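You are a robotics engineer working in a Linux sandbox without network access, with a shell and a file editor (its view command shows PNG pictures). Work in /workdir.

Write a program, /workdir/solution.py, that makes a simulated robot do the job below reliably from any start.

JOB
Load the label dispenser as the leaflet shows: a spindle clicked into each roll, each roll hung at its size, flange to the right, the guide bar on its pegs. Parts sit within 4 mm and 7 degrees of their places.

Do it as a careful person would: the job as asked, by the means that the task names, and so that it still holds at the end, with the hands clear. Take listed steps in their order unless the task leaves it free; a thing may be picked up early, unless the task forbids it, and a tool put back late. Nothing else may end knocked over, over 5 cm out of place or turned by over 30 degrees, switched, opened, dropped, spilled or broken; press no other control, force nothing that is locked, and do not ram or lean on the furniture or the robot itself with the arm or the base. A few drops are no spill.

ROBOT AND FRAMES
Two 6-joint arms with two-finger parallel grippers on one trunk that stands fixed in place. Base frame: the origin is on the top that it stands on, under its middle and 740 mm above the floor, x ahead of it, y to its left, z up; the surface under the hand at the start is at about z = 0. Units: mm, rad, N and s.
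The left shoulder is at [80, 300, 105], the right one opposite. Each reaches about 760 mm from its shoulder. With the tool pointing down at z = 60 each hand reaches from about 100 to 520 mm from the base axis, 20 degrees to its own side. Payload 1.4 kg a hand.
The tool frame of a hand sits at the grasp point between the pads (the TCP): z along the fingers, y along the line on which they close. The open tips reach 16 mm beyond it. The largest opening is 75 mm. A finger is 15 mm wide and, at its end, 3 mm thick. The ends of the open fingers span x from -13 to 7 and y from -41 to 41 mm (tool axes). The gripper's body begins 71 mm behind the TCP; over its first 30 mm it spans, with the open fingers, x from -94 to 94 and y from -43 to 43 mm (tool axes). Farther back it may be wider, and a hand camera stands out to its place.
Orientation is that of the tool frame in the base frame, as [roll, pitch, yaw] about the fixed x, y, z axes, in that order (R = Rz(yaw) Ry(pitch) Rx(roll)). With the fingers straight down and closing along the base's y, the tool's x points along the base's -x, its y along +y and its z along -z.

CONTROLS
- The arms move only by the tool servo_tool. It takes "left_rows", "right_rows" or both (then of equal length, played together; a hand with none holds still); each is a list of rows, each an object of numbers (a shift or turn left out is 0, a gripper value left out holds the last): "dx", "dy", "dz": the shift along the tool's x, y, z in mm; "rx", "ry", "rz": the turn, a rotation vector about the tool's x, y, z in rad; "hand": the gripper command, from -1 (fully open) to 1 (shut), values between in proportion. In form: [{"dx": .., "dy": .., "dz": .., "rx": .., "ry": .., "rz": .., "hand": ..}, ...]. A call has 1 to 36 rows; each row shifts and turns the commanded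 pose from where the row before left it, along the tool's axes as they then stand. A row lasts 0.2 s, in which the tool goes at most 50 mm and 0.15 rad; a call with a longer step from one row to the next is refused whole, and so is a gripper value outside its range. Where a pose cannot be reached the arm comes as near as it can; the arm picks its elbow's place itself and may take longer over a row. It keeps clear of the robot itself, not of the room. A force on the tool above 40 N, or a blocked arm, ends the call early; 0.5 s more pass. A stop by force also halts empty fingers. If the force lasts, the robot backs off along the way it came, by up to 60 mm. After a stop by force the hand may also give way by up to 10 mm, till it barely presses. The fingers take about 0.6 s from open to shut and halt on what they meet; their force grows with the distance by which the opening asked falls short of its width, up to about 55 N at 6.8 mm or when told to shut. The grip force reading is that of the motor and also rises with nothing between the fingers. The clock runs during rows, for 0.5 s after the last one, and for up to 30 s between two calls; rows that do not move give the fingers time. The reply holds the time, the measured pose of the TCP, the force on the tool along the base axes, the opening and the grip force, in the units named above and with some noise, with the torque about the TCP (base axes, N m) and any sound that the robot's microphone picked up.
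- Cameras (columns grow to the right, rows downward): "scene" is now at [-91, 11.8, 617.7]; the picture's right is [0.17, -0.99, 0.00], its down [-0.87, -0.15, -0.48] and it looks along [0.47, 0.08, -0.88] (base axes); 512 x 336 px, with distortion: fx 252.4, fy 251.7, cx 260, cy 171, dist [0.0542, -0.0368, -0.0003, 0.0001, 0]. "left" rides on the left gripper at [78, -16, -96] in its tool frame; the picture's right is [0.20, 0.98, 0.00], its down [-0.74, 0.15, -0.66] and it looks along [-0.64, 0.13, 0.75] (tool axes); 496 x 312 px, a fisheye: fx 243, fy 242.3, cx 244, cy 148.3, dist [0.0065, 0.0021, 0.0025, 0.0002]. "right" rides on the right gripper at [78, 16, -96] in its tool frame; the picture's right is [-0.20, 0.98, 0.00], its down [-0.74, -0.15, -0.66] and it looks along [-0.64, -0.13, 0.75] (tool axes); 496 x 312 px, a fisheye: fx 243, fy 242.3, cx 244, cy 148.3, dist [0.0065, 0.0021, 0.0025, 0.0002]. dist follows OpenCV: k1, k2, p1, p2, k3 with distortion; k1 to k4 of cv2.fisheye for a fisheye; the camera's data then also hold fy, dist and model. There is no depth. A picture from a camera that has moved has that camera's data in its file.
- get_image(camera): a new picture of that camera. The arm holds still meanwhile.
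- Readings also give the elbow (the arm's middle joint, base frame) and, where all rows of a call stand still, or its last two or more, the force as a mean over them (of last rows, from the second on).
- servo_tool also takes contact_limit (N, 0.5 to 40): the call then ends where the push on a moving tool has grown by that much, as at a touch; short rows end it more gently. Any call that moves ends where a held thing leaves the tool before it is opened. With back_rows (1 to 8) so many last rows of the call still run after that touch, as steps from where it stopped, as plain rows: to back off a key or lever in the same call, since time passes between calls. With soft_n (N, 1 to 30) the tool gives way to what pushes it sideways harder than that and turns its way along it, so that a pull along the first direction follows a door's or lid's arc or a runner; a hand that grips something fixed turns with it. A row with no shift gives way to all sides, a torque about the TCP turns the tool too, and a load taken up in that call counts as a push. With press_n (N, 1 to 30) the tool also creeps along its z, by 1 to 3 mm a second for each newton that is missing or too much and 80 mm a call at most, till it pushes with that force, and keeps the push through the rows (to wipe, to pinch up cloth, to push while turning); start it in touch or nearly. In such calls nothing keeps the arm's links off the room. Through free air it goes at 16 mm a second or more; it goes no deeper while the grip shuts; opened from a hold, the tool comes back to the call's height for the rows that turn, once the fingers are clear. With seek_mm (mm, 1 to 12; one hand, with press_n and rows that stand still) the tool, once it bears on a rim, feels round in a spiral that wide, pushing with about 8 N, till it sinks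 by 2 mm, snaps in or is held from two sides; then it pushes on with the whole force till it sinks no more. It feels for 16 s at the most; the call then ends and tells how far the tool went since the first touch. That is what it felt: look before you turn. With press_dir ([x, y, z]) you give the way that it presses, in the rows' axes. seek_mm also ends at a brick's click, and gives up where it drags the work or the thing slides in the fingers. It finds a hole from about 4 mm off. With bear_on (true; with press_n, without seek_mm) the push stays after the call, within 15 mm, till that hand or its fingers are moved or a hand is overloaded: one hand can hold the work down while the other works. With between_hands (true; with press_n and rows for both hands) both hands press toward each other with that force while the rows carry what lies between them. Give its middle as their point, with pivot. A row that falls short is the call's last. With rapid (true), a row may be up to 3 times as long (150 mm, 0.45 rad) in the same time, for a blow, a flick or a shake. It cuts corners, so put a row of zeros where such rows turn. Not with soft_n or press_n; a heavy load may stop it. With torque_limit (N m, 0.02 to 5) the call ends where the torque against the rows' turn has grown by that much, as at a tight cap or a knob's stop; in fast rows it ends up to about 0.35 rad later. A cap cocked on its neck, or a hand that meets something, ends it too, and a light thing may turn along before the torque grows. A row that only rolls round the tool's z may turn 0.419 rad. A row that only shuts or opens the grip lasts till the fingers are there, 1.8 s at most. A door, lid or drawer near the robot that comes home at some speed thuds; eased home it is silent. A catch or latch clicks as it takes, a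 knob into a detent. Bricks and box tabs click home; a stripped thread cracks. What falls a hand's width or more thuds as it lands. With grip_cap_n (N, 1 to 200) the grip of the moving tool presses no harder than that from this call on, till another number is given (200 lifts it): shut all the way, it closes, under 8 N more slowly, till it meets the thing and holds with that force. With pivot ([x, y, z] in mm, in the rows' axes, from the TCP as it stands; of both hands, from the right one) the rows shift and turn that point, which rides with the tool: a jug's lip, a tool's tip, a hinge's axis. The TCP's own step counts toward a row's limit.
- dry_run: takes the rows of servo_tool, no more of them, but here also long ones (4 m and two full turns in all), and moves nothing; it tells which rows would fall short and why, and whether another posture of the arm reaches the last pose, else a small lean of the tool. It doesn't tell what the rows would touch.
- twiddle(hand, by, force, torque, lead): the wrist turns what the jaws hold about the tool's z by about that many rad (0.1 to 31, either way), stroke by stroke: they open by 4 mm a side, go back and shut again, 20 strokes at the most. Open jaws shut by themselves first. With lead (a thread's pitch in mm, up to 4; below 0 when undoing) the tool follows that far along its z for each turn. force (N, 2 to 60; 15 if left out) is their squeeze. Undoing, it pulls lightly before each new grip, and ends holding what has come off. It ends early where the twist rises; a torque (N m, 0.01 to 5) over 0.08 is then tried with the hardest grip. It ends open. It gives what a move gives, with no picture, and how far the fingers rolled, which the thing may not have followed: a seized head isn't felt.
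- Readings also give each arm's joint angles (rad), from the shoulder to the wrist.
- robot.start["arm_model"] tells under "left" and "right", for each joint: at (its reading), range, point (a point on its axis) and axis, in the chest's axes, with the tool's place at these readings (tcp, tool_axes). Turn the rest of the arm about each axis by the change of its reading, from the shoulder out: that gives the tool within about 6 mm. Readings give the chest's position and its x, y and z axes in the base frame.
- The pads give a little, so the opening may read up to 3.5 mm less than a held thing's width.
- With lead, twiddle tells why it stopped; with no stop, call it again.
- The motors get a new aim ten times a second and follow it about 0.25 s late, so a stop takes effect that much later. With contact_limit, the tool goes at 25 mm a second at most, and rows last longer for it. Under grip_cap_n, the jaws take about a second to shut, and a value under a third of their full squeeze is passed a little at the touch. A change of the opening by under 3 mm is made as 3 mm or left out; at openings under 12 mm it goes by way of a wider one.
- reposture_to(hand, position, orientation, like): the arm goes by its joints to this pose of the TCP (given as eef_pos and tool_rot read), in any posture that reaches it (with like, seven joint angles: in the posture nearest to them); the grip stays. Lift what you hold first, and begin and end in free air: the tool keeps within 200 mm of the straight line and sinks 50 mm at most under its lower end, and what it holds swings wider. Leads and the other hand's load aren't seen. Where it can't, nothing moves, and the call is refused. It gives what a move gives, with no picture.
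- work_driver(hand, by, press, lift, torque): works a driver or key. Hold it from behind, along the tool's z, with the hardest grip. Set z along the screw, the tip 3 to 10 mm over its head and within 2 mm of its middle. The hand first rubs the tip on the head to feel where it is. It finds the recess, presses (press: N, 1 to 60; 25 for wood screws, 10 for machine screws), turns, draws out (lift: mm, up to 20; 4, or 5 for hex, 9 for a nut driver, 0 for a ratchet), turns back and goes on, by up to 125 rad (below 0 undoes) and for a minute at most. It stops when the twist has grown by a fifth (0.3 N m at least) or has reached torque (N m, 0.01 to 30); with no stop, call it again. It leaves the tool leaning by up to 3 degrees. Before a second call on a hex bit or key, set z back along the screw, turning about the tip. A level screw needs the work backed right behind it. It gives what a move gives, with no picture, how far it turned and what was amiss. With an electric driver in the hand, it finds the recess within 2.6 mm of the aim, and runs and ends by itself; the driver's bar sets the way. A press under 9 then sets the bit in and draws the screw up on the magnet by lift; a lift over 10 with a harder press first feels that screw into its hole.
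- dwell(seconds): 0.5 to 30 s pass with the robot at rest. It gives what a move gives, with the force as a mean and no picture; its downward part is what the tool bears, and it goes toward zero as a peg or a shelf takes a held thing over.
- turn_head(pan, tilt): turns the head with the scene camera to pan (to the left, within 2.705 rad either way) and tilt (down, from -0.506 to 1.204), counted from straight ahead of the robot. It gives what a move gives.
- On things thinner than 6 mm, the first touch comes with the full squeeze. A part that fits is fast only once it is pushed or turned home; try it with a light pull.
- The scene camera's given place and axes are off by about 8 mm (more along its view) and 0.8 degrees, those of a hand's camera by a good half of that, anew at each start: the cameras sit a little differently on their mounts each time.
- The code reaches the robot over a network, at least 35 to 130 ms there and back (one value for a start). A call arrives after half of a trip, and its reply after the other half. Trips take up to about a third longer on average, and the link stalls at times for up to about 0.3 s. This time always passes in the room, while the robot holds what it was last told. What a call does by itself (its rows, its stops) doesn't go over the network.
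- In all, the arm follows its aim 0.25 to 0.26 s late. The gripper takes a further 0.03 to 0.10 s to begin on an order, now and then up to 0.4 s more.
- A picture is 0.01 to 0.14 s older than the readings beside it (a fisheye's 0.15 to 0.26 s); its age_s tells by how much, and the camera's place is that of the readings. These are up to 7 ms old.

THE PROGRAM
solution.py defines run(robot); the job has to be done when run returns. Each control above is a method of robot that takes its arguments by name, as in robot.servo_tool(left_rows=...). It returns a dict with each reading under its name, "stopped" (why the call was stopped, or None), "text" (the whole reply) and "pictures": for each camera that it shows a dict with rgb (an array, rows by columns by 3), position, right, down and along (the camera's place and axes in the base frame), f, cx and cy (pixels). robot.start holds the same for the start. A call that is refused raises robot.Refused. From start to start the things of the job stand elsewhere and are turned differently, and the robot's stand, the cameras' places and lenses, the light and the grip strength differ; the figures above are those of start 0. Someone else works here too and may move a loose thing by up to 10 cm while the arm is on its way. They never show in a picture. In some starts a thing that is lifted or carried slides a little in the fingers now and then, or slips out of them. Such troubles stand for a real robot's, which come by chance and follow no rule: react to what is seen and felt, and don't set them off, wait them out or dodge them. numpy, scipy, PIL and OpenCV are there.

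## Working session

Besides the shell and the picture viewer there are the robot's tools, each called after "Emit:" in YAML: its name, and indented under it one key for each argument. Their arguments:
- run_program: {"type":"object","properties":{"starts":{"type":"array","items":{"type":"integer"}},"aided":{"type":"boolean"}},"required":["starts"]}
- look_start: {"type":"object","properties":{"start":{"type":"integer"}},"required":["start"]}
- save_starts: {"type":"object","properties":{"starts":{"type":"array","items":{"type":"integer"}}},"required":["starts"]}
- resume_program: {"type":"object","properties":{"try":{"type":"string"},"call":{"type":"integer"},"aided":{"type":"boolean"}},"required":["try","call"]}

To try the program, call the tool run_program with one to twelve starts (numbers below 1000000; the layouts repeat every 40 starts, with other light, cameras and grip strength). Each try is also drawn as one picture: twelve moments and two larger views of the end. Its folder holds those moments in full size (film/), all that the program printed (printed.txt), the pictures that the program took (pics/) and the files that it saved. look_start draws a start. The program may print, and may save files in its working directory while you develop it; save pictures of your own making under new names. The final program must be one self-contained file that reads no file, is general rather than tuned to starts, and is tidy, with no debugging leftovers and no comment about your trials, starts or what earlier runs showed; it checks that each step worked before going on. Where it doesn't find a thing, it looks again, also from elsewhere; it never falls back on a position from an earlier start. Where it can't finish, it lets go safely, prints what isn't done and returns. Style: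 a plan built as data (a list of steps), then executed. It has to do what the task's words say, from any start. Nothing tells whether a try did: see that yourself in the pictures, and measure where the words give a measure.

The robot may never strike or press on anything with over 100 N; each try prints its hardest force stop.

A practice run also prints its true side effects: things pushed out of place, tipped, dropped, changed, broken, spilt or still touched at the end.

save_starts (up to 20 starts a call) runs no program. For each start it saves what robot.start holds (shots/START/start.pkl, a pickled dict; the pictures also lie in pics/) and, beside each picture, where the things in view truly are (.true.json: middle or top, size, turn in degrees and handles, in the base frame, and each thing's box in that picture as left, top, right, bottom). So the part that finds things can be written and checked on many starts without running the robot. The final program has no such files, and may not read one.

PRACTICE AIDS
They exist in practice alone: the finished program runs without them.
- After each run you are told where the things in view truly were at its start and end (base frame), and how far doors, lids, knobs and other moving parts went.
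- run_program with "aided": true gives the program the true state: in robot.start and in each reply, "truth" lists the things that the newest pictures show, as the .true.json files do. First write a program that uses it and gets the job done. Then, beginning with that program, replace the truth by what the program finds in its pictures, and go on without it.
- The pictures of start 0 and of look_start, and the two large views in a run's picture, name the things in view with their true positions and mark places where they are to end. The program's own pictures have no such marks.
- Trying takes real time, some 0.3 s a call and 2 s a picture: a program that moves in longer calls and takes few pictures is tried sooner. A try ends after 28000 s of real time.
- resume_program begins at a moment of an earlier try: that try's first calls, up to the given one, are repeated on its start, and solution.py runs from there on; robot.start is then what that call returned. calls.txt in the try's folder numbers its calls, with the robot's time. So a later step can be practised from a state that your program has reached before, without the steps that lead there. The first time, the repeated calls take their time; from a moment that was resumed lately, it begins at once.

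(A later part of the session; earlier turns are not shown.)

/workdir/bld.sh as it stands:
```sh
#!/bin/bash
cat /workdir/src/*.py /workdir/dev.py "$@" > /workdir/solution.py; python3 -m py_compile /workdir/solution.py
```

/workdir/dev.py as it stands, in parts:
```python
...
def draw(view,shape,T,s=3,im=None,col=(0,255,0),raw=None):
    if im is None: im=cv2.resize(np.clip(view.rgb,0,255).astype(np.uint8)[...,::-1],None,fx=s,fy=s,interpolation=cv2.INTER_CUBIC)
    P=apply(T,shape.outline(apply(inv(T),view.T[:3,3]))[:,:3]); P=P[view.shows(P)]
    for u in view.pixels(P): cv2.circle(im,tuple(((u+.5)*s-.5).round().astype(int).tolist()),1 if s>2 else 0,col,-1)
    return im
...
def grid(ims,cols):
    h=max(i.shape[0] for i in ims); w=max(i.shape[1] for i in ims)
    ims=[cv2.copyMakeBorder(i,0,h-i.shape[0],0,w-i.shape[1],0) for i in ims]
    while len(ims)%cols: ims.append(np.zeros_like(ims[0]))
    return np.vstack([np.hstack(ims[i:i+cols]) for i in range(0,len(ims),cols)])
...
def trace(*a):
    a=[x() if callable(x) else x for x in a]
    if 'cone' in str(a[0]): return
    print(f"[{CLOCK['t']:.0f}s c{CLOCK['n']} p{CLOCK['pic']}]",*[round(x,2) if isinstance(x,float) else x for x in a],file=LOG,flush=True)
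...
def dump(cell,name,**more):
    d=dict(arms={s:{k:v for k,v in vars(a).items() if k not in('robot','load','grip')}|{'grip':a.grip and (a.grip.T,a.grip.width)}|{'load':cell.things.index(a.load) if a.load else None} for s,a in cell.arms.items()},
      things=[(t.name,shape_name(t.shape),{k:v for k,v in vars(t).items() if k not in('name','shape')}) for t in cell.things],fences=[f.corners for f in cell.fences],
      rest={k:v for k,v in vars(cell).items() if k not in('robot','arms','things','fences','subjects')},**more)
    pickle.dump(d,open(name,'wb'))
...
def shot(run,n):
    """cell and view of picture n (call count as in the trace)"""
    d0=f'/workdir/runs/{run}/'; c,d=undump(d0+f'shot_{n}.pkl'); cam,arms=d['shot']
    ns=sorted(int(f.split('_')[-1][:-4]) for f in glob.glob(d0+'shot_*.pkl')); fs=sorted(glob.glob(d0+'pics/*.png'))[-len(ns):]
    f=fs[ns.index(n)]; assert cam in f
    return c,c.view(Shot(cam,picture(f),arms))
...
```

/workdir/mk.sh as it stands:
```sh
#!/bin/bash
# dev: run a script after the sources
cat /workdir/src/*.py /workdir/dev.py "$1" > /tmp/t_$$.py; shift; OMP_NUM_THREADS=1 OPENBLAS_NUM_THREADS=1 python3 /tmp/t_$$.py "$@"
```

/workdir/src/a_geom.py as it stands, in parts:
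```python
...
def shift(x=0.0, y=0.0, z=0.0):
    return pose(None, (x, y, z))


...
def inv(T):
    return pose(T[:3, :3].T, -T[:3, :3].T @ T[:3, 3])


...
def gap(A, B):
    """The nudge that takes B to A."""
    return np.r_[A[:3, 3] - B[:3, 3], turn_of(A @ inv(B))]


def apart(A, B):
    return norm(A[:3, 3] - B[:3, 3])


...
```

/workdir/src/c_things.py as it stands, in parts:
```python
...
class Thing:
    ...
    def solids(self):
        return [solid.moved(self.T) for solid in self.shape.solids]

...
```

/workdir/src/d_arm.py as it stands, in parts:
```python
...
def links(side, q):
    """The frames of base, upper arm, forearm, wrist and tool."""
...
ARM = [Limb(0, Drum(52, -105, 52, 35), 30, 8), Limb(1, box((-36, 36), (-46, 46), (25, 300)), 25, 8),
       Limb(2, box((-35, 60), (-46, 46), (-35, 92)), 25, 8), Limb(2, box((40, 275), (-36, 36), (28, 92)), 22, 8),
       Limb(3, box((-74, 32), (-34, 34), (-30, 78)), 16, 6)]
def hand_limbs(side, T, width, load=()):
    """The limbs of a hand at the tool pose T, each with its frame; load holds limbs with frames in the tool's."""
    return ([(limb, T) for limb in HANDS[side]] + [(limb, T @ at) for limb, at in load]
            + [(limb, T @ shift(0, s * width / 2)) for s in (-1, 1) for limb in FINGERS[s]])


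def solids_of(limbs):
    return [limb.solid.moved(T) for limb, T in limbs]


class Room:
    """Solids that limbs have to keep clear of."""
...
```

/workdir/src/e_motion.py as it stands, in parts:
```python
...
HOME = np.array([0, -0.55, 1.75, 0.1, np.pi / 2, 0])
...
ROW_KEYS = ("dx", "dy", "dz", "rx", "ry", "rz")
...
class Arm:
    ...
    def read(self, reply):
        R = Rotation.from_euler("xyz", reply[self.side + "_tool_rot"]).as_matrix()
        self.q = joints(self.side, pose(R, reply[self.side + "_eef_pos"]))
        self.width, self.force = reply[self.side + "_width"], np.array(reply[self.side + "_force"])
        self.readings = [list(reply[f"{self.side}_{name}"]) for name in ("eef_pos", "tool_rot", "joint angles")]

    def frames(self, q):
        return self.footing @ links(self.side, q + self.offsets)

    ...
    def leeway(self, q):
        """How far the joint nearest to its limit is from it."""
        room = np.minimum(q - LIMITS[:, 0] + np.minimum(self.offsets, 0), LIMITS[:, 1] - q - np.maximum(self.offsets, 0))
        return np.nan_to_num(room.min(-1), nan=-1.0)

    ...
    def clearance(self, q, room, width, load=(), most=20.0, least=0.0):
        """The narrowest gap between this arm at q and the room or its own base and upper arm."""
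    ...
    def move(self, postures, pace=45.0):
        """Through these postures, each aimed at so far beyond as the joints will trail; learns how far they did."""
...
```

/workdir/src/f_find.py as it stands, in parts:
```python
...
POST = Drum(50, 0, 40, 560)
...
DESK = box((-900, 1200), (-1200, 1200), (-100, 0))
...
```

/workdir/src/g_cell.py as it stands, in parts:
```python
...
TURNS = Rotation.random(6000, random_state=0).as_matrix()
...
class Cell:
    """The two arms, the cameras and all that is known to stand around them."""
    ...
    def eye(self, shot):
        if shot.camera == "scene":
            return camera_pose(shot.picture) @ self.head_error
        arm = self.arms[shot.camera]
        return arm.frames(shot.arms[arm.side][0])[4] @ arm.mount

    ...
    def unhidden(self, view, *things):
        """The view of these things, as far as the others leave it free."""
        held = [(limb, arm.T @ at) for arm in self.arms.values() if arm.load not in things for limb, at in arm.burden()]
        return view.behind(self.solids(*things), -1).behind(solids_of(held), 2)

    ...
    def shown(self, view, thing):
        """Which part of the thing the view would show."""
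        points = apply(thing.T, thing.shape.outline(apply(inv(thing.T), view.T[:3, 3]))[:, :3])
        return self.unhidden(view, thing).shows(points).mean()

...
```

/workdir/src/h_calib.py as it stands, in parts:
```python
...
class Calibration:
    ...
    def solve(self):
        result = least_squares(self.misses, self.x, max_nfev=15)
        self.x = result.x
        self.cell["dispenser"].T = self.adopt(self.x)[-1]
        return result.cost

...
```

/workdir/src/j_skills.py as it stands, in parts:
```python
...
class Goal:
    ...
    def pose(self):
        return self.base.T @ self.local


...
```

View /workdir/v/a.png

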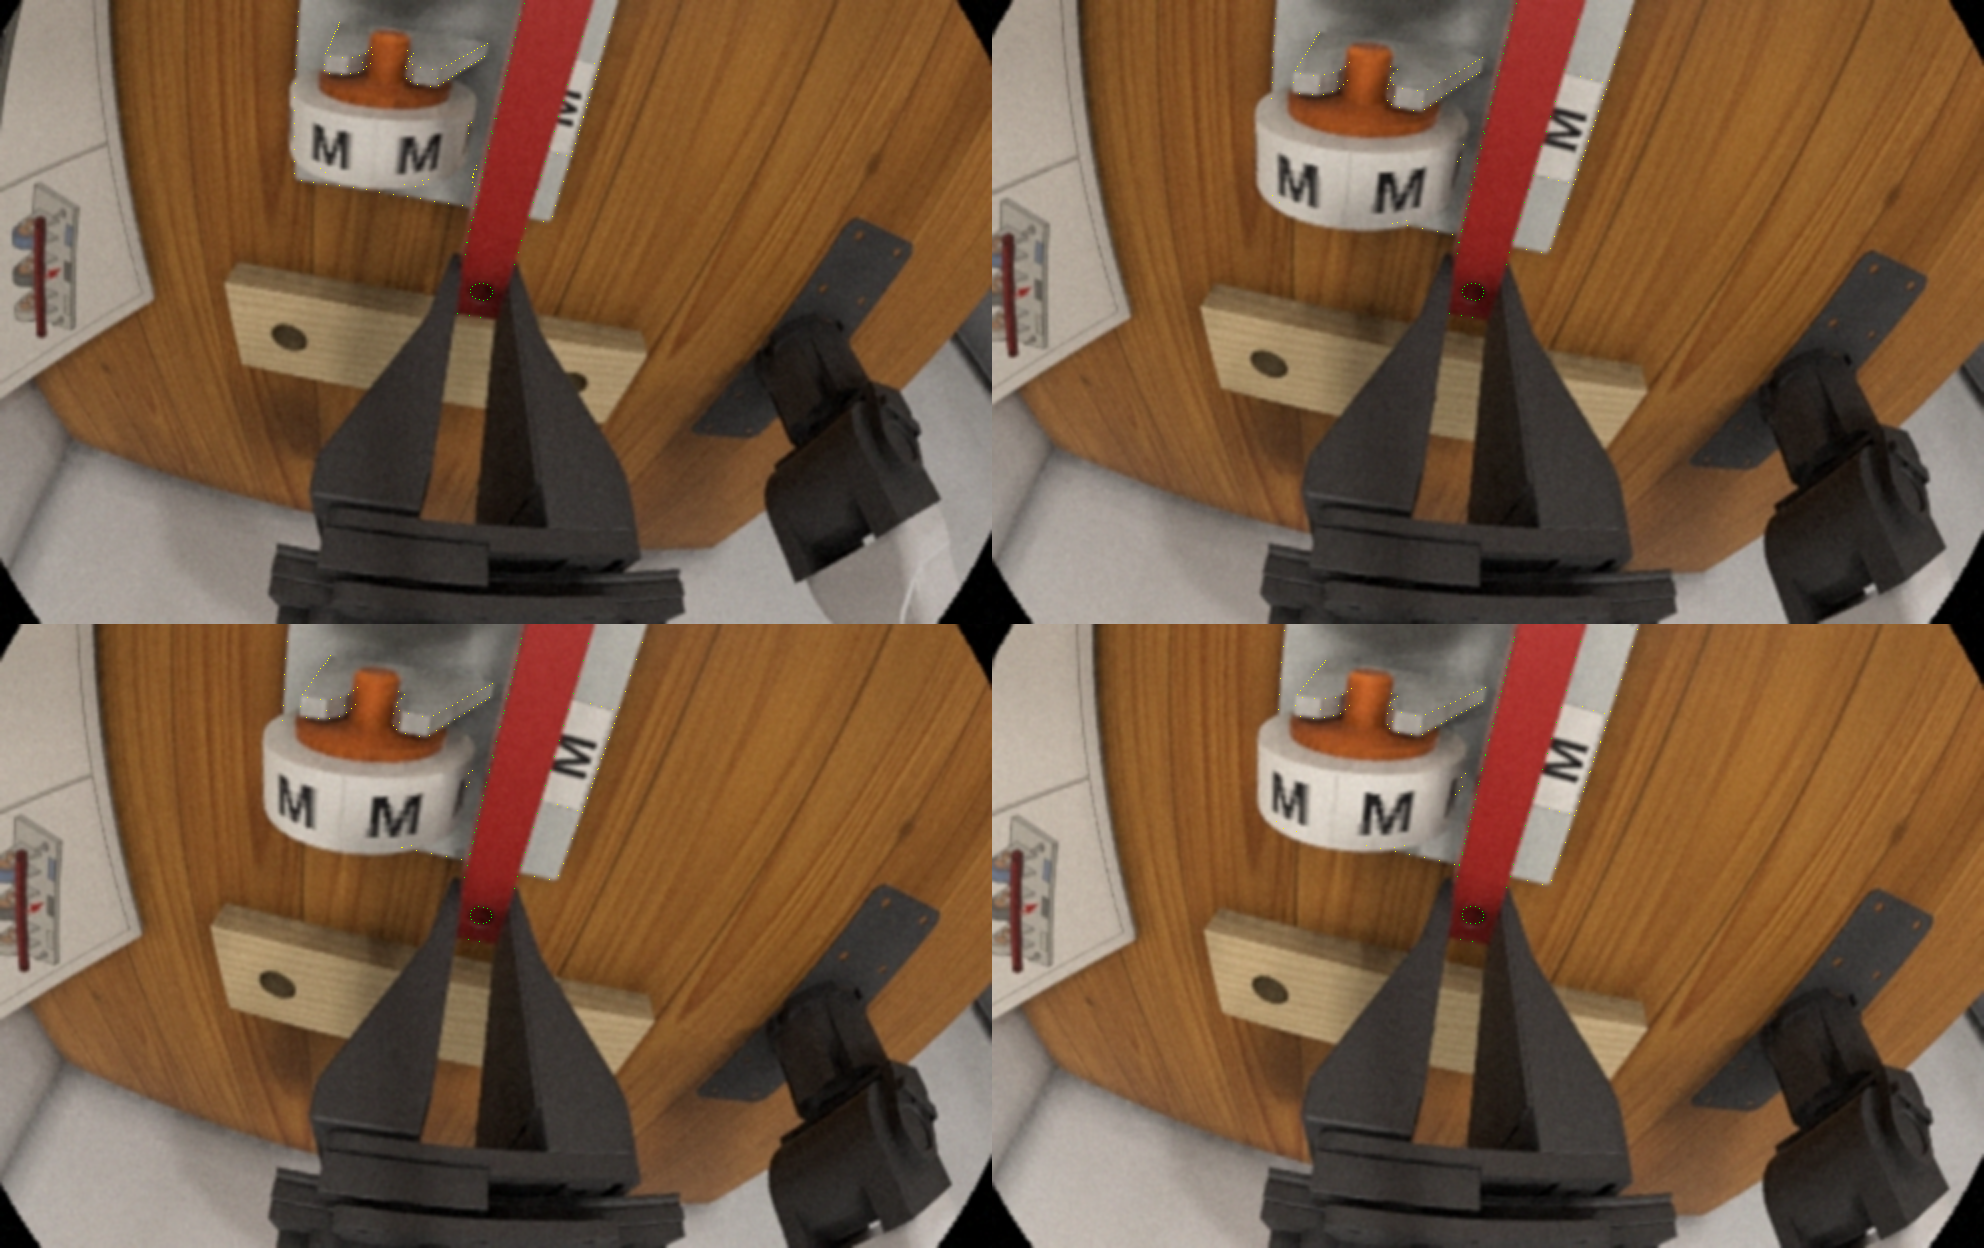

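```bash
cd /workdir; grep -v -e "^\[.*\] \(left\|right\|scene\) " runs/024_start5/trace.txt | awk '/lay roll XL/{f=1} f' | head -60 | cut -c1-170
```

```text
[513s c296 p296] == lay roll XL on the loading block
[513s c296 p296] blue roll take R w56z0t-60 tilt31 c2.5
[519s c300 p300]   sight blue roll 0.74 [151.94 270.62  27.95] 34 err [-4.1  0.6  4. ] t34
[519s c300 p300] == lay roll XL on the loading block
[519s c300 p300] blue roll take R w56z0t-60 tilt31 c2.1
[521s c302 p302]   sight blue roll 0.76 [151.87 270.57  27.82] 34 err [-4.1  0.6  3.8] t34
[526s c307 p302]       glide [ -8.72  15.8  -26.13   0.26   0.54   0.53]
[527s c308 p302]       glide [ -8.63  15.81 -26.03   0.26   0.54   0.53]
[528s c309 p302]       glide [ -8.63  15.81 -25.93   0.26   0.54   0.53]
[529s c310 p302]       glide [ -8.63  15.81 -25.93   0.26   0.54   0.53]
[530s c311 p302]       glide [ -8.53  15.81 -25.82   0.26   0.54   0.53]
[542s c317 p302]       glide [-16.97  25.24 -49.43  -0.11   1.16   1.17]
[544s c318 p302]       glide [-16.87  25.47 -48.71  -0.19   1.09   1.17]
[547s c319 p302]       glide [-17.22  28.17 -43.43   0.92   1.03   1.22]
[549s c320 p302]       glide [-17.4   27.34 -45.89   0.57   1.19   1.35]
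[551s c321 p302]       glide [-17.68  26.49 -46.52   0.37   1.14   1.3 ]
[551s c321 p302]   shut right 72.0
[554s c322 p302] TROUBLE the right hand is held back
[562s c328 p328]   sight guide bar 0.76 [92.67 60.    6.25] 0 err [-1.3  1.   0.2] t0
[562s c328 p328]   sight blue roll 0.75 [154.38 271.45  25.16] 30 err [-1.6  1.4  1.2] t34
[562s c328 p328]   sight spindle 0.78 [ 312.   -269.87   12.76] 65 err [-4.  -0.9 -2.2] t67
[562s c328 p328] == lay roll XL on the loading block
[571s c331 p331]   sight loading block 0.91 [270.75 242.69   1.4 ] 0 err [-2.3 -0.3  1.4] t0
[571s c331 p331] == lay roll XL on the loading block
[575s c334 p334]   sight blue roll 0.81 [157.49 269.97  25.51] 33 err [ 1.5 -0.   1.5] t34
[575s c334 p334] == lay roll XL on the loading block
[575s c334 p334] blue roll take R w56z0t-60 tilt32 c2.1
[587s c338 p338]   sight loading block 0.87 [267.56 246.13   2.44] 1 err [-5.4  3.   2.4] t0
[587s c338 p338]   sight blue roll 0.83 [151.35 271.7   27.32] 32 err [-4.6  1.7  3.3] t34
[587s c338 p338] == lay roll XL on the loading block
[587s c338 p338] blue roll take R w56z0t-60 tilt33 c2.4
[589s c341 p341]   sight blue roll 0.83 [151.23 271.74  27.48] 32 err [-4.8  1.7  3.5] t34
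[594s c346 p341]       glide [ -9.34  16.96 -18.47   1.5    0.43  -0.13]
[595s c347 p341]       glide [ -9.34  16.96 -18.37   1.5    0.43  -0.13]
[596s c348 p341]       glide [ -9.34  16.96 -18.37   1.5    0.43  -0.13]
[597s c349 p341]       glide [ -9.34  16.96 -18.37   1.5    0.43  -0.13]
[598s c350 p341]       glide [ -9.25  16.86 -18.37   1.5    0.44  -0.13]
[608s c356 p341]       glide [-17.21  28.74 -40.59   1.39   0.87  -0.58]
[610s c357 p341]       glide [-16.63  28.2  -41.34   1.33   1.    -0.85]
[612s c358 p341]       glide [-16.92  29.05 -40.61   1.47   0.94  -0.7 ]
[614s c359 p341]       glide [-16.75  28.98 -39.61   1.47   0.94  -0.7 ]
[616s c360 p341]       glide [-16.18  28.7  -38.99   1.47   0.93  -0.82]
[616s c360 p341]   shut right 72.0
[618s c361 p341] TROUBLE the right hand is held back
[626s c367 p367]   sight guide bar 0.76 [92.62 59.92  6.26] 0 err [-1.4  0.9  0.3] t0
[626s c367 p367]   sight blue roll 0.74 [154.25 271.33  25.51] 31 err [-1.7  1.3  1.5] t34
[626s c367 p367]   sight spindle 0.81 [ 312.05 -270.09   12.85] 65 err [-3.9 -1.1 -2.2] t67
[626s c367 p367] == lay roll XL on the loading block
[637s c370 p370]   sight loading block 0.9 [271.86 245.57   0.69] 0 err [-1.2  2.6  0.7] t0
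[637s c370 p370]   sight blue roll 0.77 [155.39 272.19  23.56] 34 err [-0.6  2.2 -0.4] t34
[637s c370 p370] == lay roll XL on the loading block
[637s c370 p370] blue roll take R w56z3t-75 tilt45 c2.8
[650s c374 p374]   sight blue roll 0.7 [145.52 279.83  29.83] 22 err [-10.5   9.8   5.8] t34
[650s c374 p374] == lay roll XL on the loading block
[650s c374 p374] blue roll take R w56z0t-60 tilt44 c2.4
[653s c377 p377]   sight blue roll 0.77 [149.88 273.93  29.09] 27 err [-6.1  3.9  5.1] t34
[653s c377 p377] == lay roll XL on the loading block
[653s c377 p377] blue roll take R w56z-6t-60 tilt38 c2.5
[656s c380 p380]   sight blue roll 0.81 [150.44 272.86  27.01] 30 err [-5.6  2.9  3. ] t34
[661s c385 p380]       glide [ -6.35  17.42 -13.3   -3.02  -2.97  -1.21]
```

```bash
cd /workdir; grep -v -e "^\[.*\] \(left\|right\|scene\) " runs/024_start7/trace.txt | awk '/guide bar on its/{f=1} f' | head -50 | cut -c1-170; grep TEXT runs/024_start7/trace.txt
```

```text
[693s c424 p424] == put the guide bar on its pegs
[704s c428 p428]   sight guide bar 0.91 [166.96  33.37   6.14] 0 err [-2.   0.4  0.1] t0
[704s c428 p428] == put the guide bar on its pegs
[704s c428 p428] guide bar take L w14z6t-30x-110 tilt30 c3.0
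[714s c432 p432]   sight guide bar 0.8 [168.54  33.27   5.42] 0 err [-0.5  0.3 -0.6] t0
[720s c436 p432]   shut left 0.0
[724s c438 p432] TROUBLE the guide bar is not between the fingers
[735s c445 p445]   sight guide bar 0.0 [169.03  35.7    6.01] 0 err [98.  -4.3  0. ] t0
[735s c445 p445] == put the guide bar on its pegs
[745s c448 p448]   sight dispenser 0.77 [330.03  33.34   0.41] 0 err [-1.4  1.2  0.4] t0
[745s c448 p448] == put the guide bar on its pegs
[753s c451 p451]   sight guide bar 0.43 [ 84.65 119.94  19.89] 0 err [13.7 79.9 13.9] t0
[753s c451 p451] == put the guide bar on its pegs
[759s c454 p454]   sight guide bar 0.47 [79.13 90.73  5.94] 0 err [ 8.1 50.7 -0.1] t0
[759s c454 p454] == put the guide bar on its pegs
[759s c454 p454] guide bar NOWAY
[759s c454 p454] TROUBLE no grip serves to move the guide bar
[762s c457 p454] == put the guide bar on its pegs
[762s c457 p454] TROUBLE the left arm has no free way
[767s c460 p454] == put the guide bar on its pegs
[767s c460 p454] TROUBLE the left arm has no free way
[771s c463 p454] == put the guide bar on its pegs
[771s c463 p454] TROUBLE the left arm has no free way
[775s c466 p454] == put the guide bar on its pegs
[775s c466 p454] TROUBLE the left arm has no free way
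[288s c146 p141]     TEXT None ['heard: snap']
[468s c271 p266]     TEXT None ['heard: snap']
[608s c364 p359]     TEXT None ['heard: snap']
[609s c365 p359]     TEXT stopped in row 1 (left hand): the force on the tool passed its limit at 40 N (the readings are from after the stop); the commanded pose is now the measured one []
```

```bash
cd /workdir; grep -v -e "^\[.*\] \(left\|right\|scene\) " runs/024_start8/trace.txt | awk '/stand a spindle/{f=1} f' | head -70 | cut -c1-170
```

```text
[193s c88 p88] == stand a spindle in roll M
[204s c92 p92]   sight spindle 0.79 [428.26 -26.18  14.38] 67 err [-1.7  1.8 -0.6] t67
[204s c92 p92] == stand a spindle in roll M
[204s c92 p92] spindle take L w12z21t45 tilt22 c1.9
[215s c97 p97]   sight spindle block 0.7 [ 272.66 -164.25    0.44] 0 err [-3.4  1.8  0.4] t0
[215s c97 p97]   sight spindle 0.87 [426.76 -28.55  14.39] 65 err [-3.2 -0.5 -0.6] t67
[224s c105 p97]   shut left 10.5
[229s c109 p109]   in hand 0.82 [-3.75 -0.01  2.27  0.15  4.49  0.14] err [-1.9 -0.8 -0.9] t66
[229s c109 p109] == stand a spindle in roll M
[229s c109 p109] spindle put L w12z25t40 tilt40 c1.3
[236s c112 p112]   in hand 0.81 [-0.9   0.42 -0.62 -0.08 -8.2  -0.12] err [-2.4  1.1 -1.4] t7
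[236s c112 p112]   sight loading block 0.86 [338.36 248.54   0.25] 0 err [-2.6  1.5  0.2] t0
[236s c112 p112]   sight white roll 0.61 [338.51 248.37  28.46] 0 err [-1.5  1.4  0.5] t0
[236s c112 p112] == stand a spindle in roll M
[236s c112 p112] spindle put L w12z25t49 tilt49 c1.7
[239s c115 p115]   in hand 0.84 [ 0.13  0.08  0.17 -0.05 -0.01 -0.05] err [-1.3  0.4 -1.5] t1
[239s c115 p115]   sight dispenser 0.8 [310.17  48.95  -0.23] 0 err [-1.1  0.9 -0.1] t0
[239s c115 p115]   sight white roll 0.0 [338.51 248.37  28.46] 0 err [-1.5  1.4  0.5] t0
[239s c115 p115] TROUBLE the white roll is not where it was
[250s c121 p121]   sight guide bar 0.79 [135.99  51.14   6.08] 0 err [-1.   0.1  0.1] t0
[250s c121 p121]   sight white roll 0.84 [337.29 246.93  27.98] 0 err [-2.7 -0.1 -0. ] t0
[250s c121 p121]   sight black roll 0.76 [422.64 223.87  27.1 ] 0 err [-3.4  1.9 -0.9] t0
[250s c121 p121]   sight blue roll 0.75 [244.2  275.07  27.58] 1 err [-1.8  1.1 -0.4] t0
[250s c121 p121]   sight spindle 0.72 [ 197.25 -152.47   27.96] 0 err [ 0.2  0.5 -0. ] t0
[250s c121 p121]   sight spindle 0.69 [ 275.36 -165.36   28.02] 0 err [-0.6  0.6  0. ] t0
[250s c121 p121] == lay roll M on the loading block
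[259s c124 p124]   sight dispenser 0.83 [308.9   49.91   0.12] 0 err [-2.6  1.6  0.1] t0
[259s c124 p124]   sight white roll 0.83 [338.19 248.49  28.31] 0 err [-1.8  1.5  0.3] t0
[259s c124 p124] == stand a spindle in roll M
[259s c124 p124] spindle put L w12z25t49 tilt49 c1.7
[272s c128 p128]   in hand 0.84 [-0.08  0.05 -0.02 -0.1  -0.61 -0.12] err [-1.6  0.7 -1.2] t1
[272s c128 p128]   sight white roll 0.0 [338.19 248.49  28.31] 0 err [-1.8  1.5  0.3] t0
[272s c128 p128] TROUBLE the white roll is not where it was
[282s c134 p134]   sight guide bar 0.78 [136.05  51.03   6.05] 0 err [-0.9  0.   0. ] t0
[282s c134 p134]   sight white roll 0.84 [337.34 246.96  27.98] 0 err [-2.7 -0.  -0. ] t0
[282s c134 p134]   sight black roll 0.79 [422.65 224.09  27.16] 0 err [-3.4  2.1 -0.8] t0
[282s c134 p134]   sight blue roll 0.76 [244.19 275.1   27.6 ] 1 err [-1.8  1.1 -0.4] t0
[282s c134 p134]   sight spindle 0.71 [ 197.2  -152.49   27.96] 0 err [ 0.2  0.5 -0. ] t0
[282s c134 p134]   sight spindle 0.64 [ 275.29 -165.     28.01] 0 err [-0.7  1.   0. ] t0
[282s c134 p134] == lay roll M on the loading block
[292s c137 p137]   sight loading block 0.83 [337.99 248.85   0.5 ] 0 err [-3.   1.8  0.5] t0
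[292s c137 p137]   sight white roll 0.82 [337.73 248.61  28.29] 0 err [-2.3  1.6  0.3] t0
[292s c137 p137] == stand a spindle in roll M
[292s c137 p137] spindle put L w12z25t49 tilt49 c1.7
[304s c141 p141]   in hand 0.83 [ 0.    0.02 -0.03 -0.09 -0.01 -0.1 ] err [-2.   1.1 -1.1] t2
[304s c141 p141]   sight white roll 0.0 [337.73 248.61  28.29] 0 err [-2.3  1.6  0.3] t0
[304s c141 p141] TROUBLE the white roll is not where it was
[314s c147 p147]   sight guide bar 0.79 [136.14  51.06   6.04] 0 err [-0.9  0.1  0. ] t0
[314s c147 p147]   sight white roll 0.84 [337.24 246.91  27.99] 0 err [-2.8 -0.1 -0. ] t0
[314s c147 p147]   sight black roll 0.77 [422.66 224.05  27.49] 0 err [-3.3  2.  -0.5] t0
[314s c147 p147]   sight blue roll 0.75 [244.01 275.    27.93] 1 err [-2.   1.  -0.1] t0
[314s c147 p147]   sight spindle 0.73 [ 197.24 -152.41   27.96] 0 err [ 0.2  0.6 -0. ] t0
[314s c147 p147]   sight spindle 0.69 [ 275.36 -165.31   27.99] 0 err [-0.6  0.7 -0. ] t0
[314s c147 p147] == lay roll M on the loading block
[324s c150 p150]   sight white roll 0.8 [337.38 248.65  28.22] 0 err [-2.6  1.6  0.2] t0
[324s c150 p150] == stand a spindle in roll M
[324s c150 p150] spindle put L w12z25t49 tilt49 c1.7
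[336s c154 p154]   in hand 0.84 [-0.04  0.01  0.09 -0.09  0.08 -0.1 ] err [-1.7  0.8 -1.4] t2
[336s c154 p154]   sight white roll 0.0 [337.38 248.65  28.22] 0 err [-2.6  1.6  0.2] t0
[336s c154 p154] TROUBLE the white roll is not where it was
[346s c160 p160]   sight guide bar 0.79 [135.94  51.09   6.04] 0 err [-1.1  0.1  0. ] t0
[346s c160 p160]   sight white roll 0.85 [337.32 246.92  27.98] 0 err [-2.7 -0.1 -0. ] t0
[346s c160 p160]   sight black roll 0.77 [422.32 224.15  27.26] 0 err [-3.7  2.1 -0.7] t0
[346s c160 p160]   sight blue roll 0.76 [244.02 275.14  27.97] 1 err [-2.   1.1 -0. ] t0
[346s c160 p160]   sight spindle 0.73 [ 197.18 -152.29   27.97] 0 err [ 0.2  0.7 -0. ] t0
[346s c160 p160]   sight spindle 0.68 [ 275.3  -165.4    28.01] 0 err [-0.7  0.6  0. ] t0
[346s c160 p160] == lay roll M on the loading block
[355s c163 p163]   sight loading block 0.67 [338.3  248.65   0.28] 0 err [-2.7  1.6  0.3] t0
[355s c163 p163]   sight white roll 0.83 [337.91 248.63  28.31] 0 err [-2.1  1.6  0.3] t0
[355s c163 p163] == stand a spindle in roll M
```

```bash
cd /workdir; cat > t.py <<'E'
ims=[]
for run,n,names in (('024_start8',112,['white roll']),('024_start8',115,['white roll']),('024_start7',445,['guide bar']),('024_start7',451,['guide bar']),('024_start7',454,['guide bar']),('024_start5',302,['blue roll'])):
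    c,v=shot(run,n); im=None
    for name in names:
        t=c[name]; u=c.unhidden(v,t); im=draw(u,t.shape,t.T,1.5 if 0 else 2,im); print(run,n,c.shown(v,t))
        im[cv2.resize(u.depth,None,fx=2,fy=2,interpolation=0)<apart(v.T,t.T)-10]//=2
    ims.append(im)
cv2.imwrite('v/a.png',grid(ims,2))
E
./mk.sh t.py; grep -n "" runs/024_start5/calls.txt | sed -n '303,322p' | cut -c1-200
```

```text
024_start8 112 0.13675213675213677
024_start8 115 0.0728476821192053
024_start7 445 1.0
024_start7 451 0.6255506607929515
024_start7 454 0.7333333333333333
024_start5 302 1.0
303:303 522.1 s servo_tool
304:304 522.9 s servo_tool
305:305 523.9 s servo_tool
306:306 524.7 s servo_tool
307:307 525.8 s servo_tool
308:308 526.8 s servo_tool
309:309 527.8 s servo_tool
310:310 528.8 s servo_tool
311:311 529.8 s servo_tool
312:312 531.0 s servo_tool
313:313 532.8 s servo_tool
314:314 534.7 s servo_tool
315:315 536.9 s servo_tool
316:316 539.5 s servo_tool
317:317 541.9 s servo_tool
318:318 544.4 s servo_tool
319:319 546.8 s servo_tool
320:320 548.8 s servo_tool
321:321 551.0 s servo_tool
322:322 553.6 s servo_tool
```

View /workdir/v/a.png

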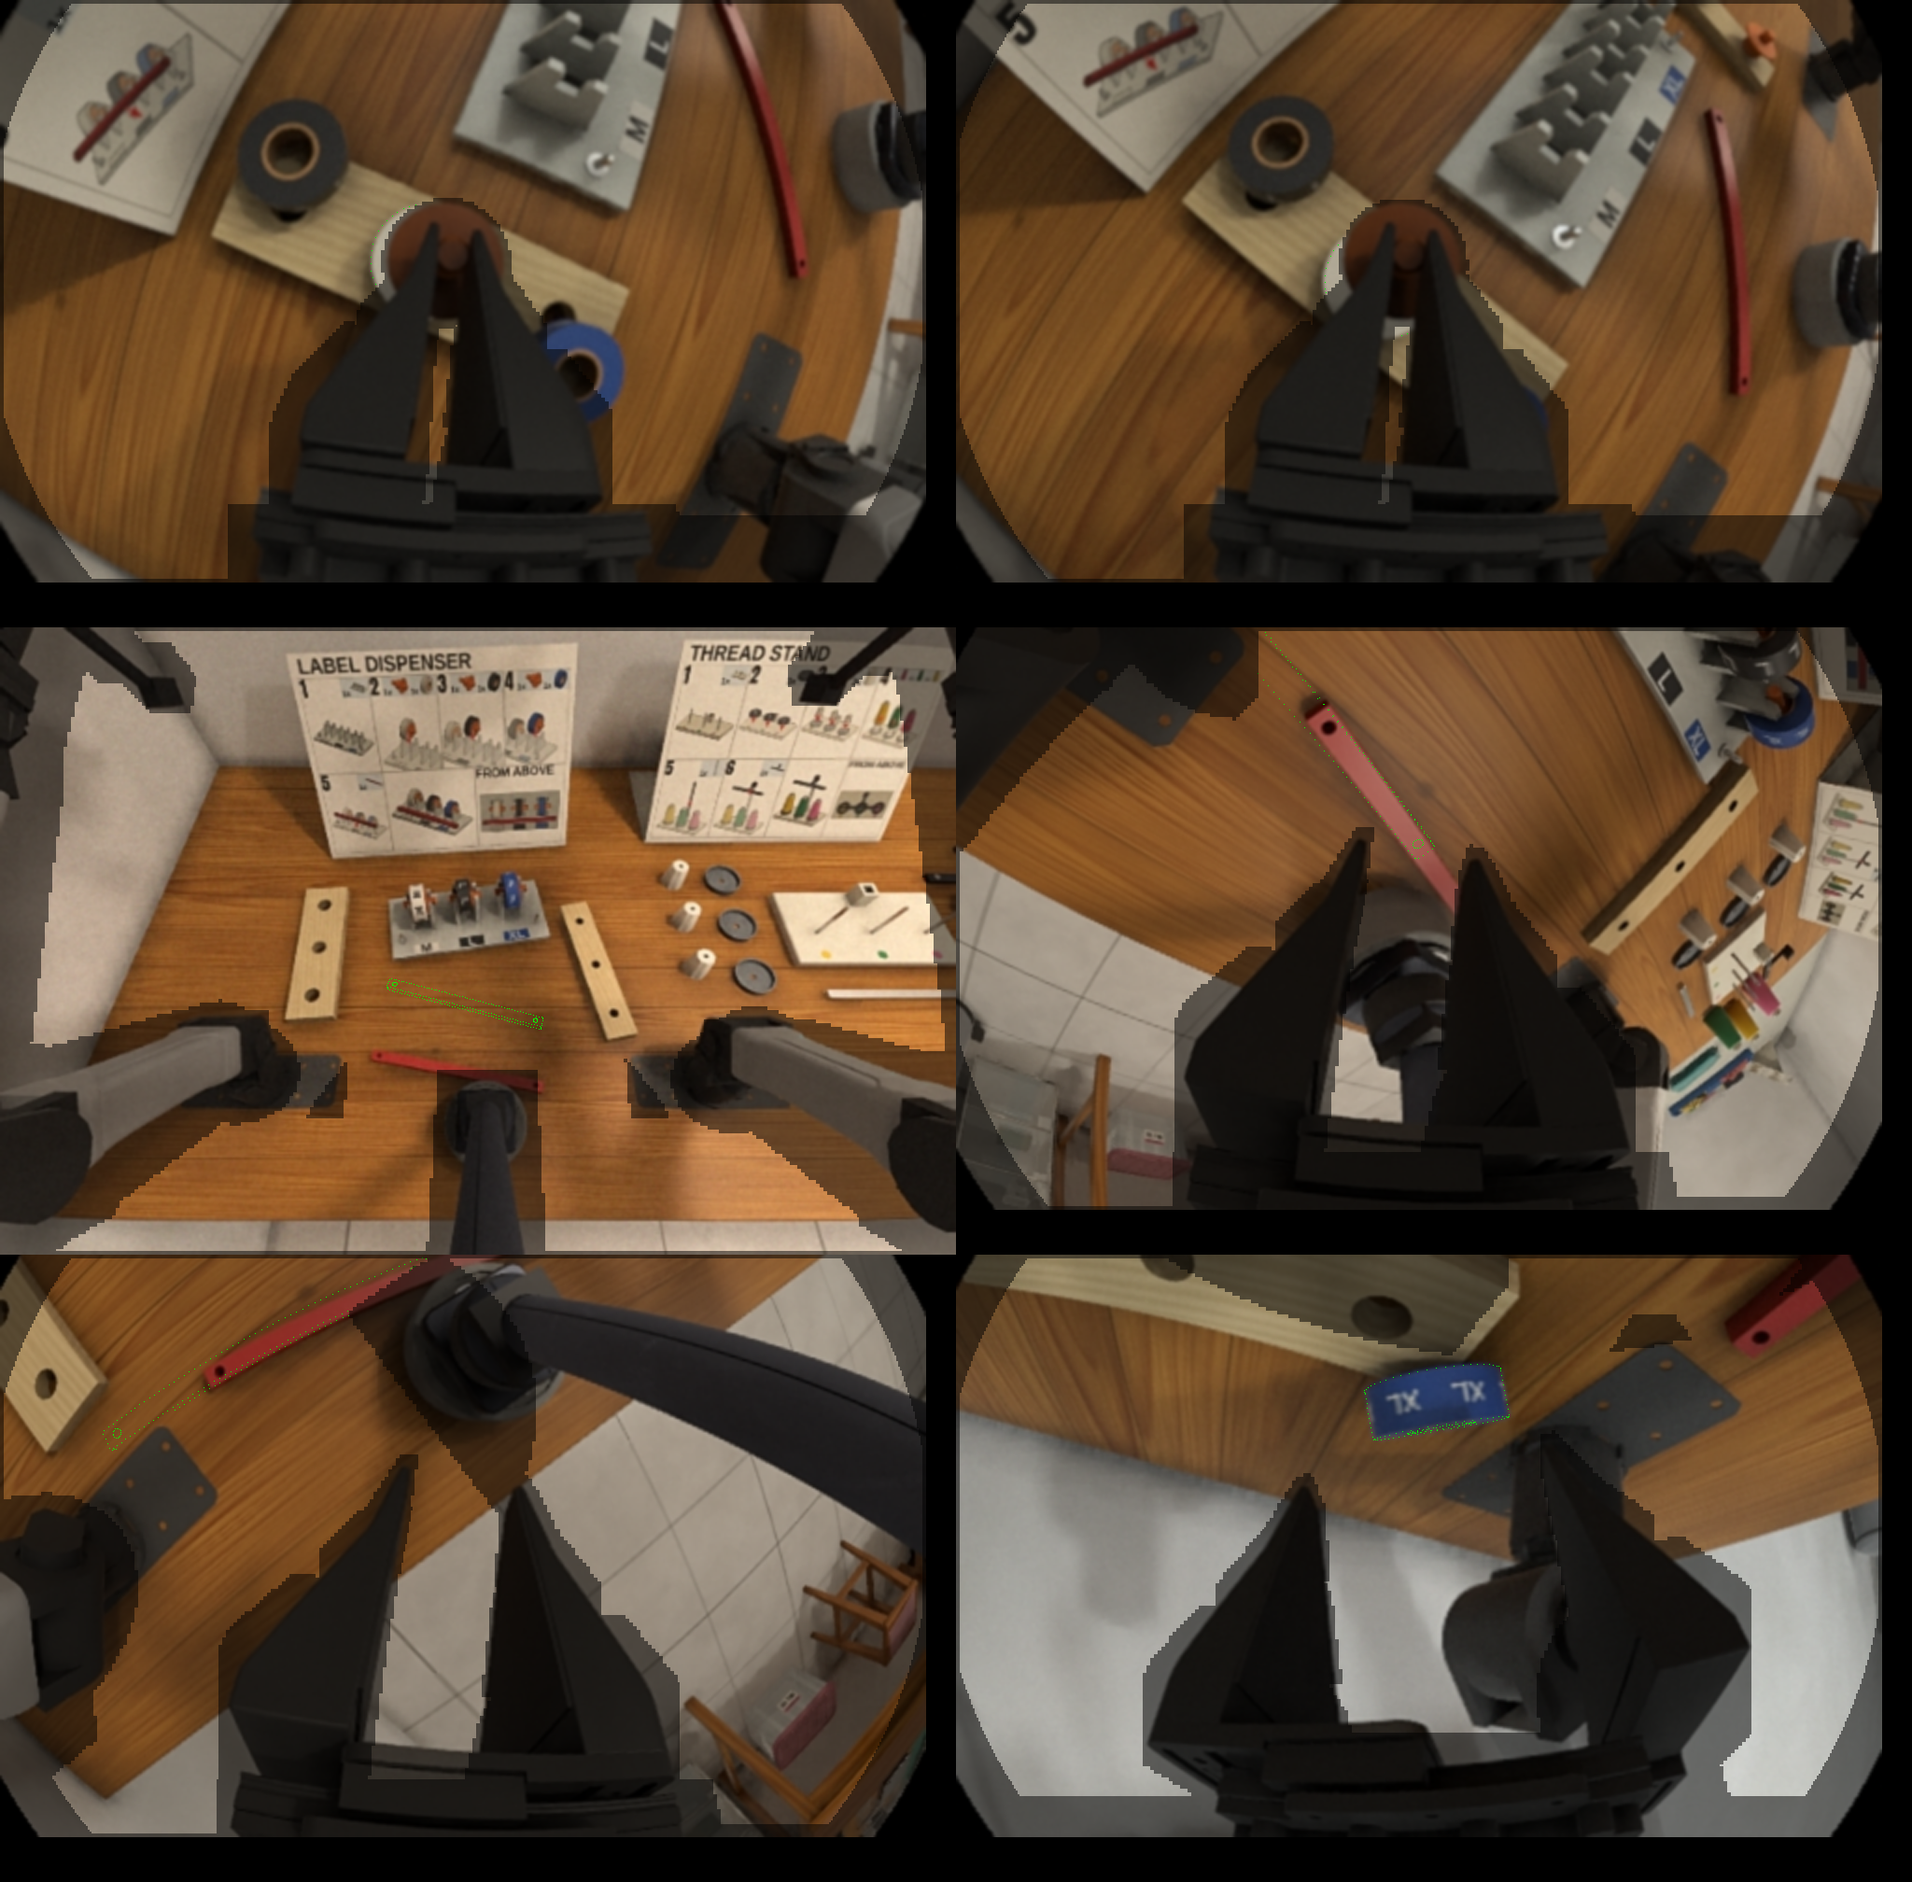

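```bash
cd /workdir; grep -c . dry.out; grep FAIL dry.out; cat > t.py <<'E'
import re
tr=open('runs/024_start5/trace.txt').read().split('\n')
for n in (302,341,380):
    c,v=shot('024_start5',n); a=c.arms['right']; l=c.arms['left']
    S=l.solids()
    for d in (0,10,20,30,40,50,60):
        T=a.T@shift(0,0,d); q=a.solve(T); fr=a.frames(q)
        hand=hand_limbs('right',fr[4],72); arm=[(limb,fr[limb.link]) for limb in ARM[1:]]
        print(n,d,T[:3,3],'lee',round(float(a.leeway(q)),2),q,'hand-base/upper/fore',[round(Room([s]).clearance(hand,200,-99)) for s in S[-5:-2]],'arm-post',[round(Room([POST]).clearance([x],200,-99)) for x in arm],'arm-left',round(Room(S).clearance(arm,200,-99)))
E
./mk.sh t.py; grep -A3 glide runs/024_start5/trace.txt | grep -e shut -e glide | awk 'NR%11==1||NR%11==5||NR%11==10' | cut -c1-100
```

```text
420
302 0 [164.55 235.95  88.21] lee 0.48 [ 1.42  0.72  0.98  0.81  1.4  -0.73] hand-base/upper/fore [16, 7, 100] arm-post [32, 25, 34, 115] arm-left 64
302 10 [163.54 241.06  79.67] lee 0.47 [ 1.42  0.75  0.97  0.79  1.4  -0.73] hand-base/upper/fore [11, 1, 100] arm-post [29, 23, 33, 119] arm-left 59
302 20 [162.53 246.16  71.13] lee 0.46 [ 1.42  0.77  0.96  0.78  1.4  -0.72] hand-base/upper/fore [7, -4, 98] arm-post [26, 22, 32, 122] arm-left 53
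302 30 [161.52 251.26  62.59] lee 0.45 [ 1.43  0.8   0.95  0.76  1.4  -0.72] hand-base/upper/fore [-1, -8, 102] arm-post [24, 21, 31, 125] arm-left 47
302 40 [160.51 256.37  54.05] lee 0.44 [ 1.43  0.82  0.94  0.75  1.4  -0.72] hand-base/upper/fore [-8, -8, 109] arm-post [22, 20, 30, 128] arm-left 42
302 50 [159.5  261.47  45.51] lee 0.42 [ 1.44  0.85  0.92  0.74  1.41 -0.71] hand-base/upper/fore [-16, -8, 117] arm-post [20, 19, 29, 132] arm-left 36
302 60 [158.49 266.58  36.97] lee 0.4 [ 1.44  0.88  0.9   0.72  1.41 -0.71] hand-base/upper/fore [-20, -7, 124] arm-post [18, 18, 28, 135] arm-left 31
341 0 [165.37 235.85  74.88] lee 0.51 [ 1.41  0.73  1.01  0.78  1.38 -0.74] hand-base/upper/fore [13, 3, 103] arm-post [32, 26, 36, 119] arm-left 60
341 10 [164.19 240.88  66.32] lee 0.51 [ 1.41  0.76  1.01  0.76  1.38 -0.73] hand-base/upper/fore [5, -2, 101] arm-post [29, 25, 35, 122] arm-left 54
341 20 [163.01 245.91  57.76] lee 0.5 [ 1.42  0.78  1.    0.75  1.38 -0.73] hand-base/upper/fore [-1, -5, 105] arm-post [27, 24, 33, 125] arm-left 48
341 30 [161.83 250.94  49.2 ] lee 0.48 [ 1.42  0.81  0.98  0.73  1.38 -0.73] hand-base/upper/fore [-5, -5, 112] arm-post [25, 23, 32, 128] arm-left 43
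341 40 [160.65 255.97  40.63] lee 0.47 [ 1.43  0.84  0.97  0.72  1.39 -0.72] hand-base/upper/fore [-10, -5, 120] arm-post [23, 22, 31, 131] arm-left 37
341 50 [159.48 261.    32.07] lee 0.45 [ 1.43  0.86  0.95  0.71  1.39 -0.72] hand-base/upper/fore [-15, -3, 128] arm-post [21, 20, 30, 134] arm-left 32
341 60 [158.3  266.03  23.51] lee 0.43 [ 1.44  0.89  0.93  0.69  1.39 -0.71] hand-base/upper/fore [-19, -4, 135] arm-post [19, 19, 29, 137] arm-left 26
380 0 [162.54 237.7   61.52] lee 0.77 [ 1.38  0.64  1.27  0.51  1.27 -0.72] hand-base/upper/fore [19, 9, 115] arm-post [46, 34, 43, 111] arm-left 63
380 10 [160.62 243.64  53.71] lee 0.75 [ 1.39  0.67  1.25  0.5   1.28 -0.72] hand-base/upper/fore [13, 3, 120] arm-post [42, 31, 42, 113] arm-left 57
380 20 [158.7  249.58  45.9 ] lee 0.74 [ 1.4   0.7   1.24  0.49  1.28 -0.71] hand-base/upper/fore [7, 3, 127] arm-post [38, 30, 39, 115] arm-left 51
380 30 [156.79 255.51  38.08] lee 0.72 [ 1.4   0.73  1.22  0.47  1.28 -0.7 ] hand-base/upper/fore [1, 3, 133] arm-post [34, 28, 38, 118] arm-left 45
380 40 [154.87 261.45  30.27] lee 0.7 [ 1.41  0.76  1.2   0.46  1.29 -0.7 ] hand-base/upper/fore [-5, 3, 140] arm-post [31, 26, 36, 121] arm-left 40
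380 50 [152.95 267.39  22.45] lee 0.67 [ 1.41  0.79  1.17  0.45  1.29 -0.69] hand-base/upper/fore [-11, 3, 147] arm-post [28, 24, 35, 124] arm-left 34
380 60 [151.03 273.33  14.64] lee 0.65 [ 1.42  0.82  1.15  0.44  1.29 -0.69] hand-base/upper/fore [-17, 2, 153] arm-post [25, 23, 33, 128] arm-left 28
[182s c80 p73]       glide [ 0.69  0.99  1.52  0.18 -0.09  0.03]
[186s c84 p73]       glide [-1.75  2.02 -1.52  0.55  0.29  0.07]
[407s c226 p218]       glide [-0.05  0.08  2.02 -0.05 -0.01  0.02]
[527s c308 p302]       glide [ -8.63  15.81 -26.03   0.26   0.54   0.53]
[542s c317 p302]       glide [-16.97  25.24 -49.43  -0.11   1.16   1.17]
[551s c321 p302]   shut right 72.0
[595s c347 p341]       glide [ -9.34  16.96 -18.37   1.5    0.43  -0.13]
[608s c356 p341]       glide [-17.21  28.74 -40.59   1.39   0.87  -0.58]
[616s c360 p341]   shut right 72.0
[662s c386 p380]       glide [ -6.26  17.32 -13.3   -3.02  -2.97  -1.21]
[682s c395 p380]       glide [ -7.48  36.47 -22.09  -3.24  -4.83  -1.48]
[694s c399 p380]   shut right 72.0
[741s c425 p419]       glide [-12.26  11.53 -12.26  -2.18  -5.1    0.33]
[757s c434 p419]       glide [-15.38  28.67 -16.78  -2.08  -7.37  -0.13]
[767s c438 p419]   shut right 72.0
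[809s c461 p455]       glide [-15.52  11.43   4.61   2.16  -0.04   1.18]
[818s c470 p455]       glide [-12.45  26.29 -10.     2.49   1.49   0.97]
[822s c474 p455]   shut right 72.0
[862s c494 p488]       glide [-27.6   11.88 -14.68  -0.49  -0.     3.86]
[877s c503 p488]       glide [-45.31  26.57 -30.87  -0.31  -0.03   5.74]
[887s c507 p488]   shut right 72.0
```

```bash
cd /workdir; cat > x1.py <<'E'
def run(robot):
    cell=Cell(robot)
    for a in cell.arms.values(): a.move([HOME])
    rng=np.random.default_rng(1); out=[]
    a=cell.arms['right']; l=cell.arms['left']; desk=Room([DESK])
    def cl(q,w=75):
        fr=a.frames(q); hand=hand_limbs(a.side,fr[4],w); arm=[(limb,fr[limb.link]) for limb in ARM[1:]]
        own=solids_of([(limb,fr[limb.link]) for limb in ARM[:2]]); oth=l.solids()
        return [Room([own[0]]).clearance(hand,99,-99),Room([own[1]]).clearance(hand,99,-99),Room(oth[-5:-4]).clearance(hand+arm,99,-99),Room(oth[-4:-3]).clearance(hand+arm,99,-99),Room(oth[:-5]+oth[-3:]).clearance(hand+arm,99,-99),Room([POST]).clearance(hand,99,-99),Room([POST]).clearance(arm,99,-99)]
    n=0; turns=TURNS[TURNS[:,2,2]<-0.5]
    while len(out)<330:
        k=len(out)%3; c=[(60,-300),(60,300),(0,0)][k]
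        p=np.r_[np.array(c)+rng.uniform(-200,200,2),rng.uniform(10,110)]
        if p[0]<30: continue
        T=pose(turns[rng.integers(len(turns))],p); q=a.solve(T); q0=a.solve(shift(0,0,100)@T@shift(0,0,-30))
        if min(a.leeway(q),a.leeway(q0))<0.05: continue
        C=cl(q); j=int(np.argmin(C))
        if not -15<min(C)<35 or [0,0,1,1,1,2,2][j]!=k or a.clearance(q,desk,75)<-30: continue
        if min(min(cl(a.q+(q0-a.q)*f)) for f in np.linspace(0.1,1,8))<min(C)+5: continue
        qs=[a.q+(q0-a.q)*f for f in np.linspace(0,1,9)]+[q0+(q-q0)*f for f in (0.5,1)]
        P=[links(a.side,x)[4] for x in qs]; P[0]=links(a.side,a.aim)[4]
        rows=[dict(zip(ROW_KEYS,gap(inv(A)@B,np.eye(4)).tolist())) for A,B in zip(P,P[1:])]
        try: r=robot.dry_run(right_rows=rows)['text']
        except robot.Refused as e: r='REFUSED '+str(e)
        out.append((C,T,q,r))
    pickle.dump(out,open('dry.pkl','wb'))
E
./bld.sh x1.py
```

```text
(no output)
```

Emit:
run_program:
  starts: [5]

```text
start 5: the program ran to its end; ended at 49 s after 332 calls; force stops 0; side effects: none; picture: runs/025_start5/film.png
truly, at the start (base frame, mm): dispenser base middle [245.0, -35.0, 32.0], turned -90.0 degrees; label roll middle [273.0, 243.0, 28.0], turned -88.0 degrees; label roll middle [374.0, 67.0, 10.0], turned -151.0 degrees; label roll middle [157.0, 269.0, 24.0], turned 100.0 degrees; guide bar middle [94.0, 59.0, 6.0], turned 99.0 degrees; roll spindle middle [316.0, -269.0, 15.0], turned 21.0 degrees; roll spindle middle [260.0, -200.0, 28.0], turned 90.0 degrees; roll spindle middle [340.0, -200.0, 28.0], turned 90.0 degrees; cone holder middle [350.0, -372.0, 21.0], turned -90.0 degrees; loading block middle [273.0, 243.0, 9.0], turned -88.0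 degrees; cone holder middle [265.0, -372.0, 21.0], turned -90.0 degrees; spindle block middle [260.0, -200.0, 9.0], turned -90.0 degrees; cone dish middle [349.0, -455.0, 6.0], turned -90.0 degrees; cone dish middle [257.0, -455.0, 6.0], turned -90.0 degrees; cone holder middle [180.0, -372.0, 21.0], turned -90.0 degrees; label dispenser leaflet middle [529.0, 59.0, 133.0], turned -90.0 degrees
truly, at the end (base frame, mm): dispenser base middle [245.0, -35.0, 32.0], turned -90.0 degrees; label roll middle [273.0, 243.0, 28.0], turned -88.0 degrees; label roll middle [374.0, 67.0, 10.0], turned -151.0 degrees; label roll middle [157.0, 269.0, 24.0], turned 100.0 degrees; guide bar middle [94.0, 59.0, 6.0], turned 99.0 degrees; roll spindle middle [316.0, -269.0, 15.0], turned 21.0 degrees; roll spindle middle [260.0, -200.0, 28.0], turned 90.0 degrees; roll spindle middle [340.0, -200.0, 28.0], turned 90.0 degrees
```

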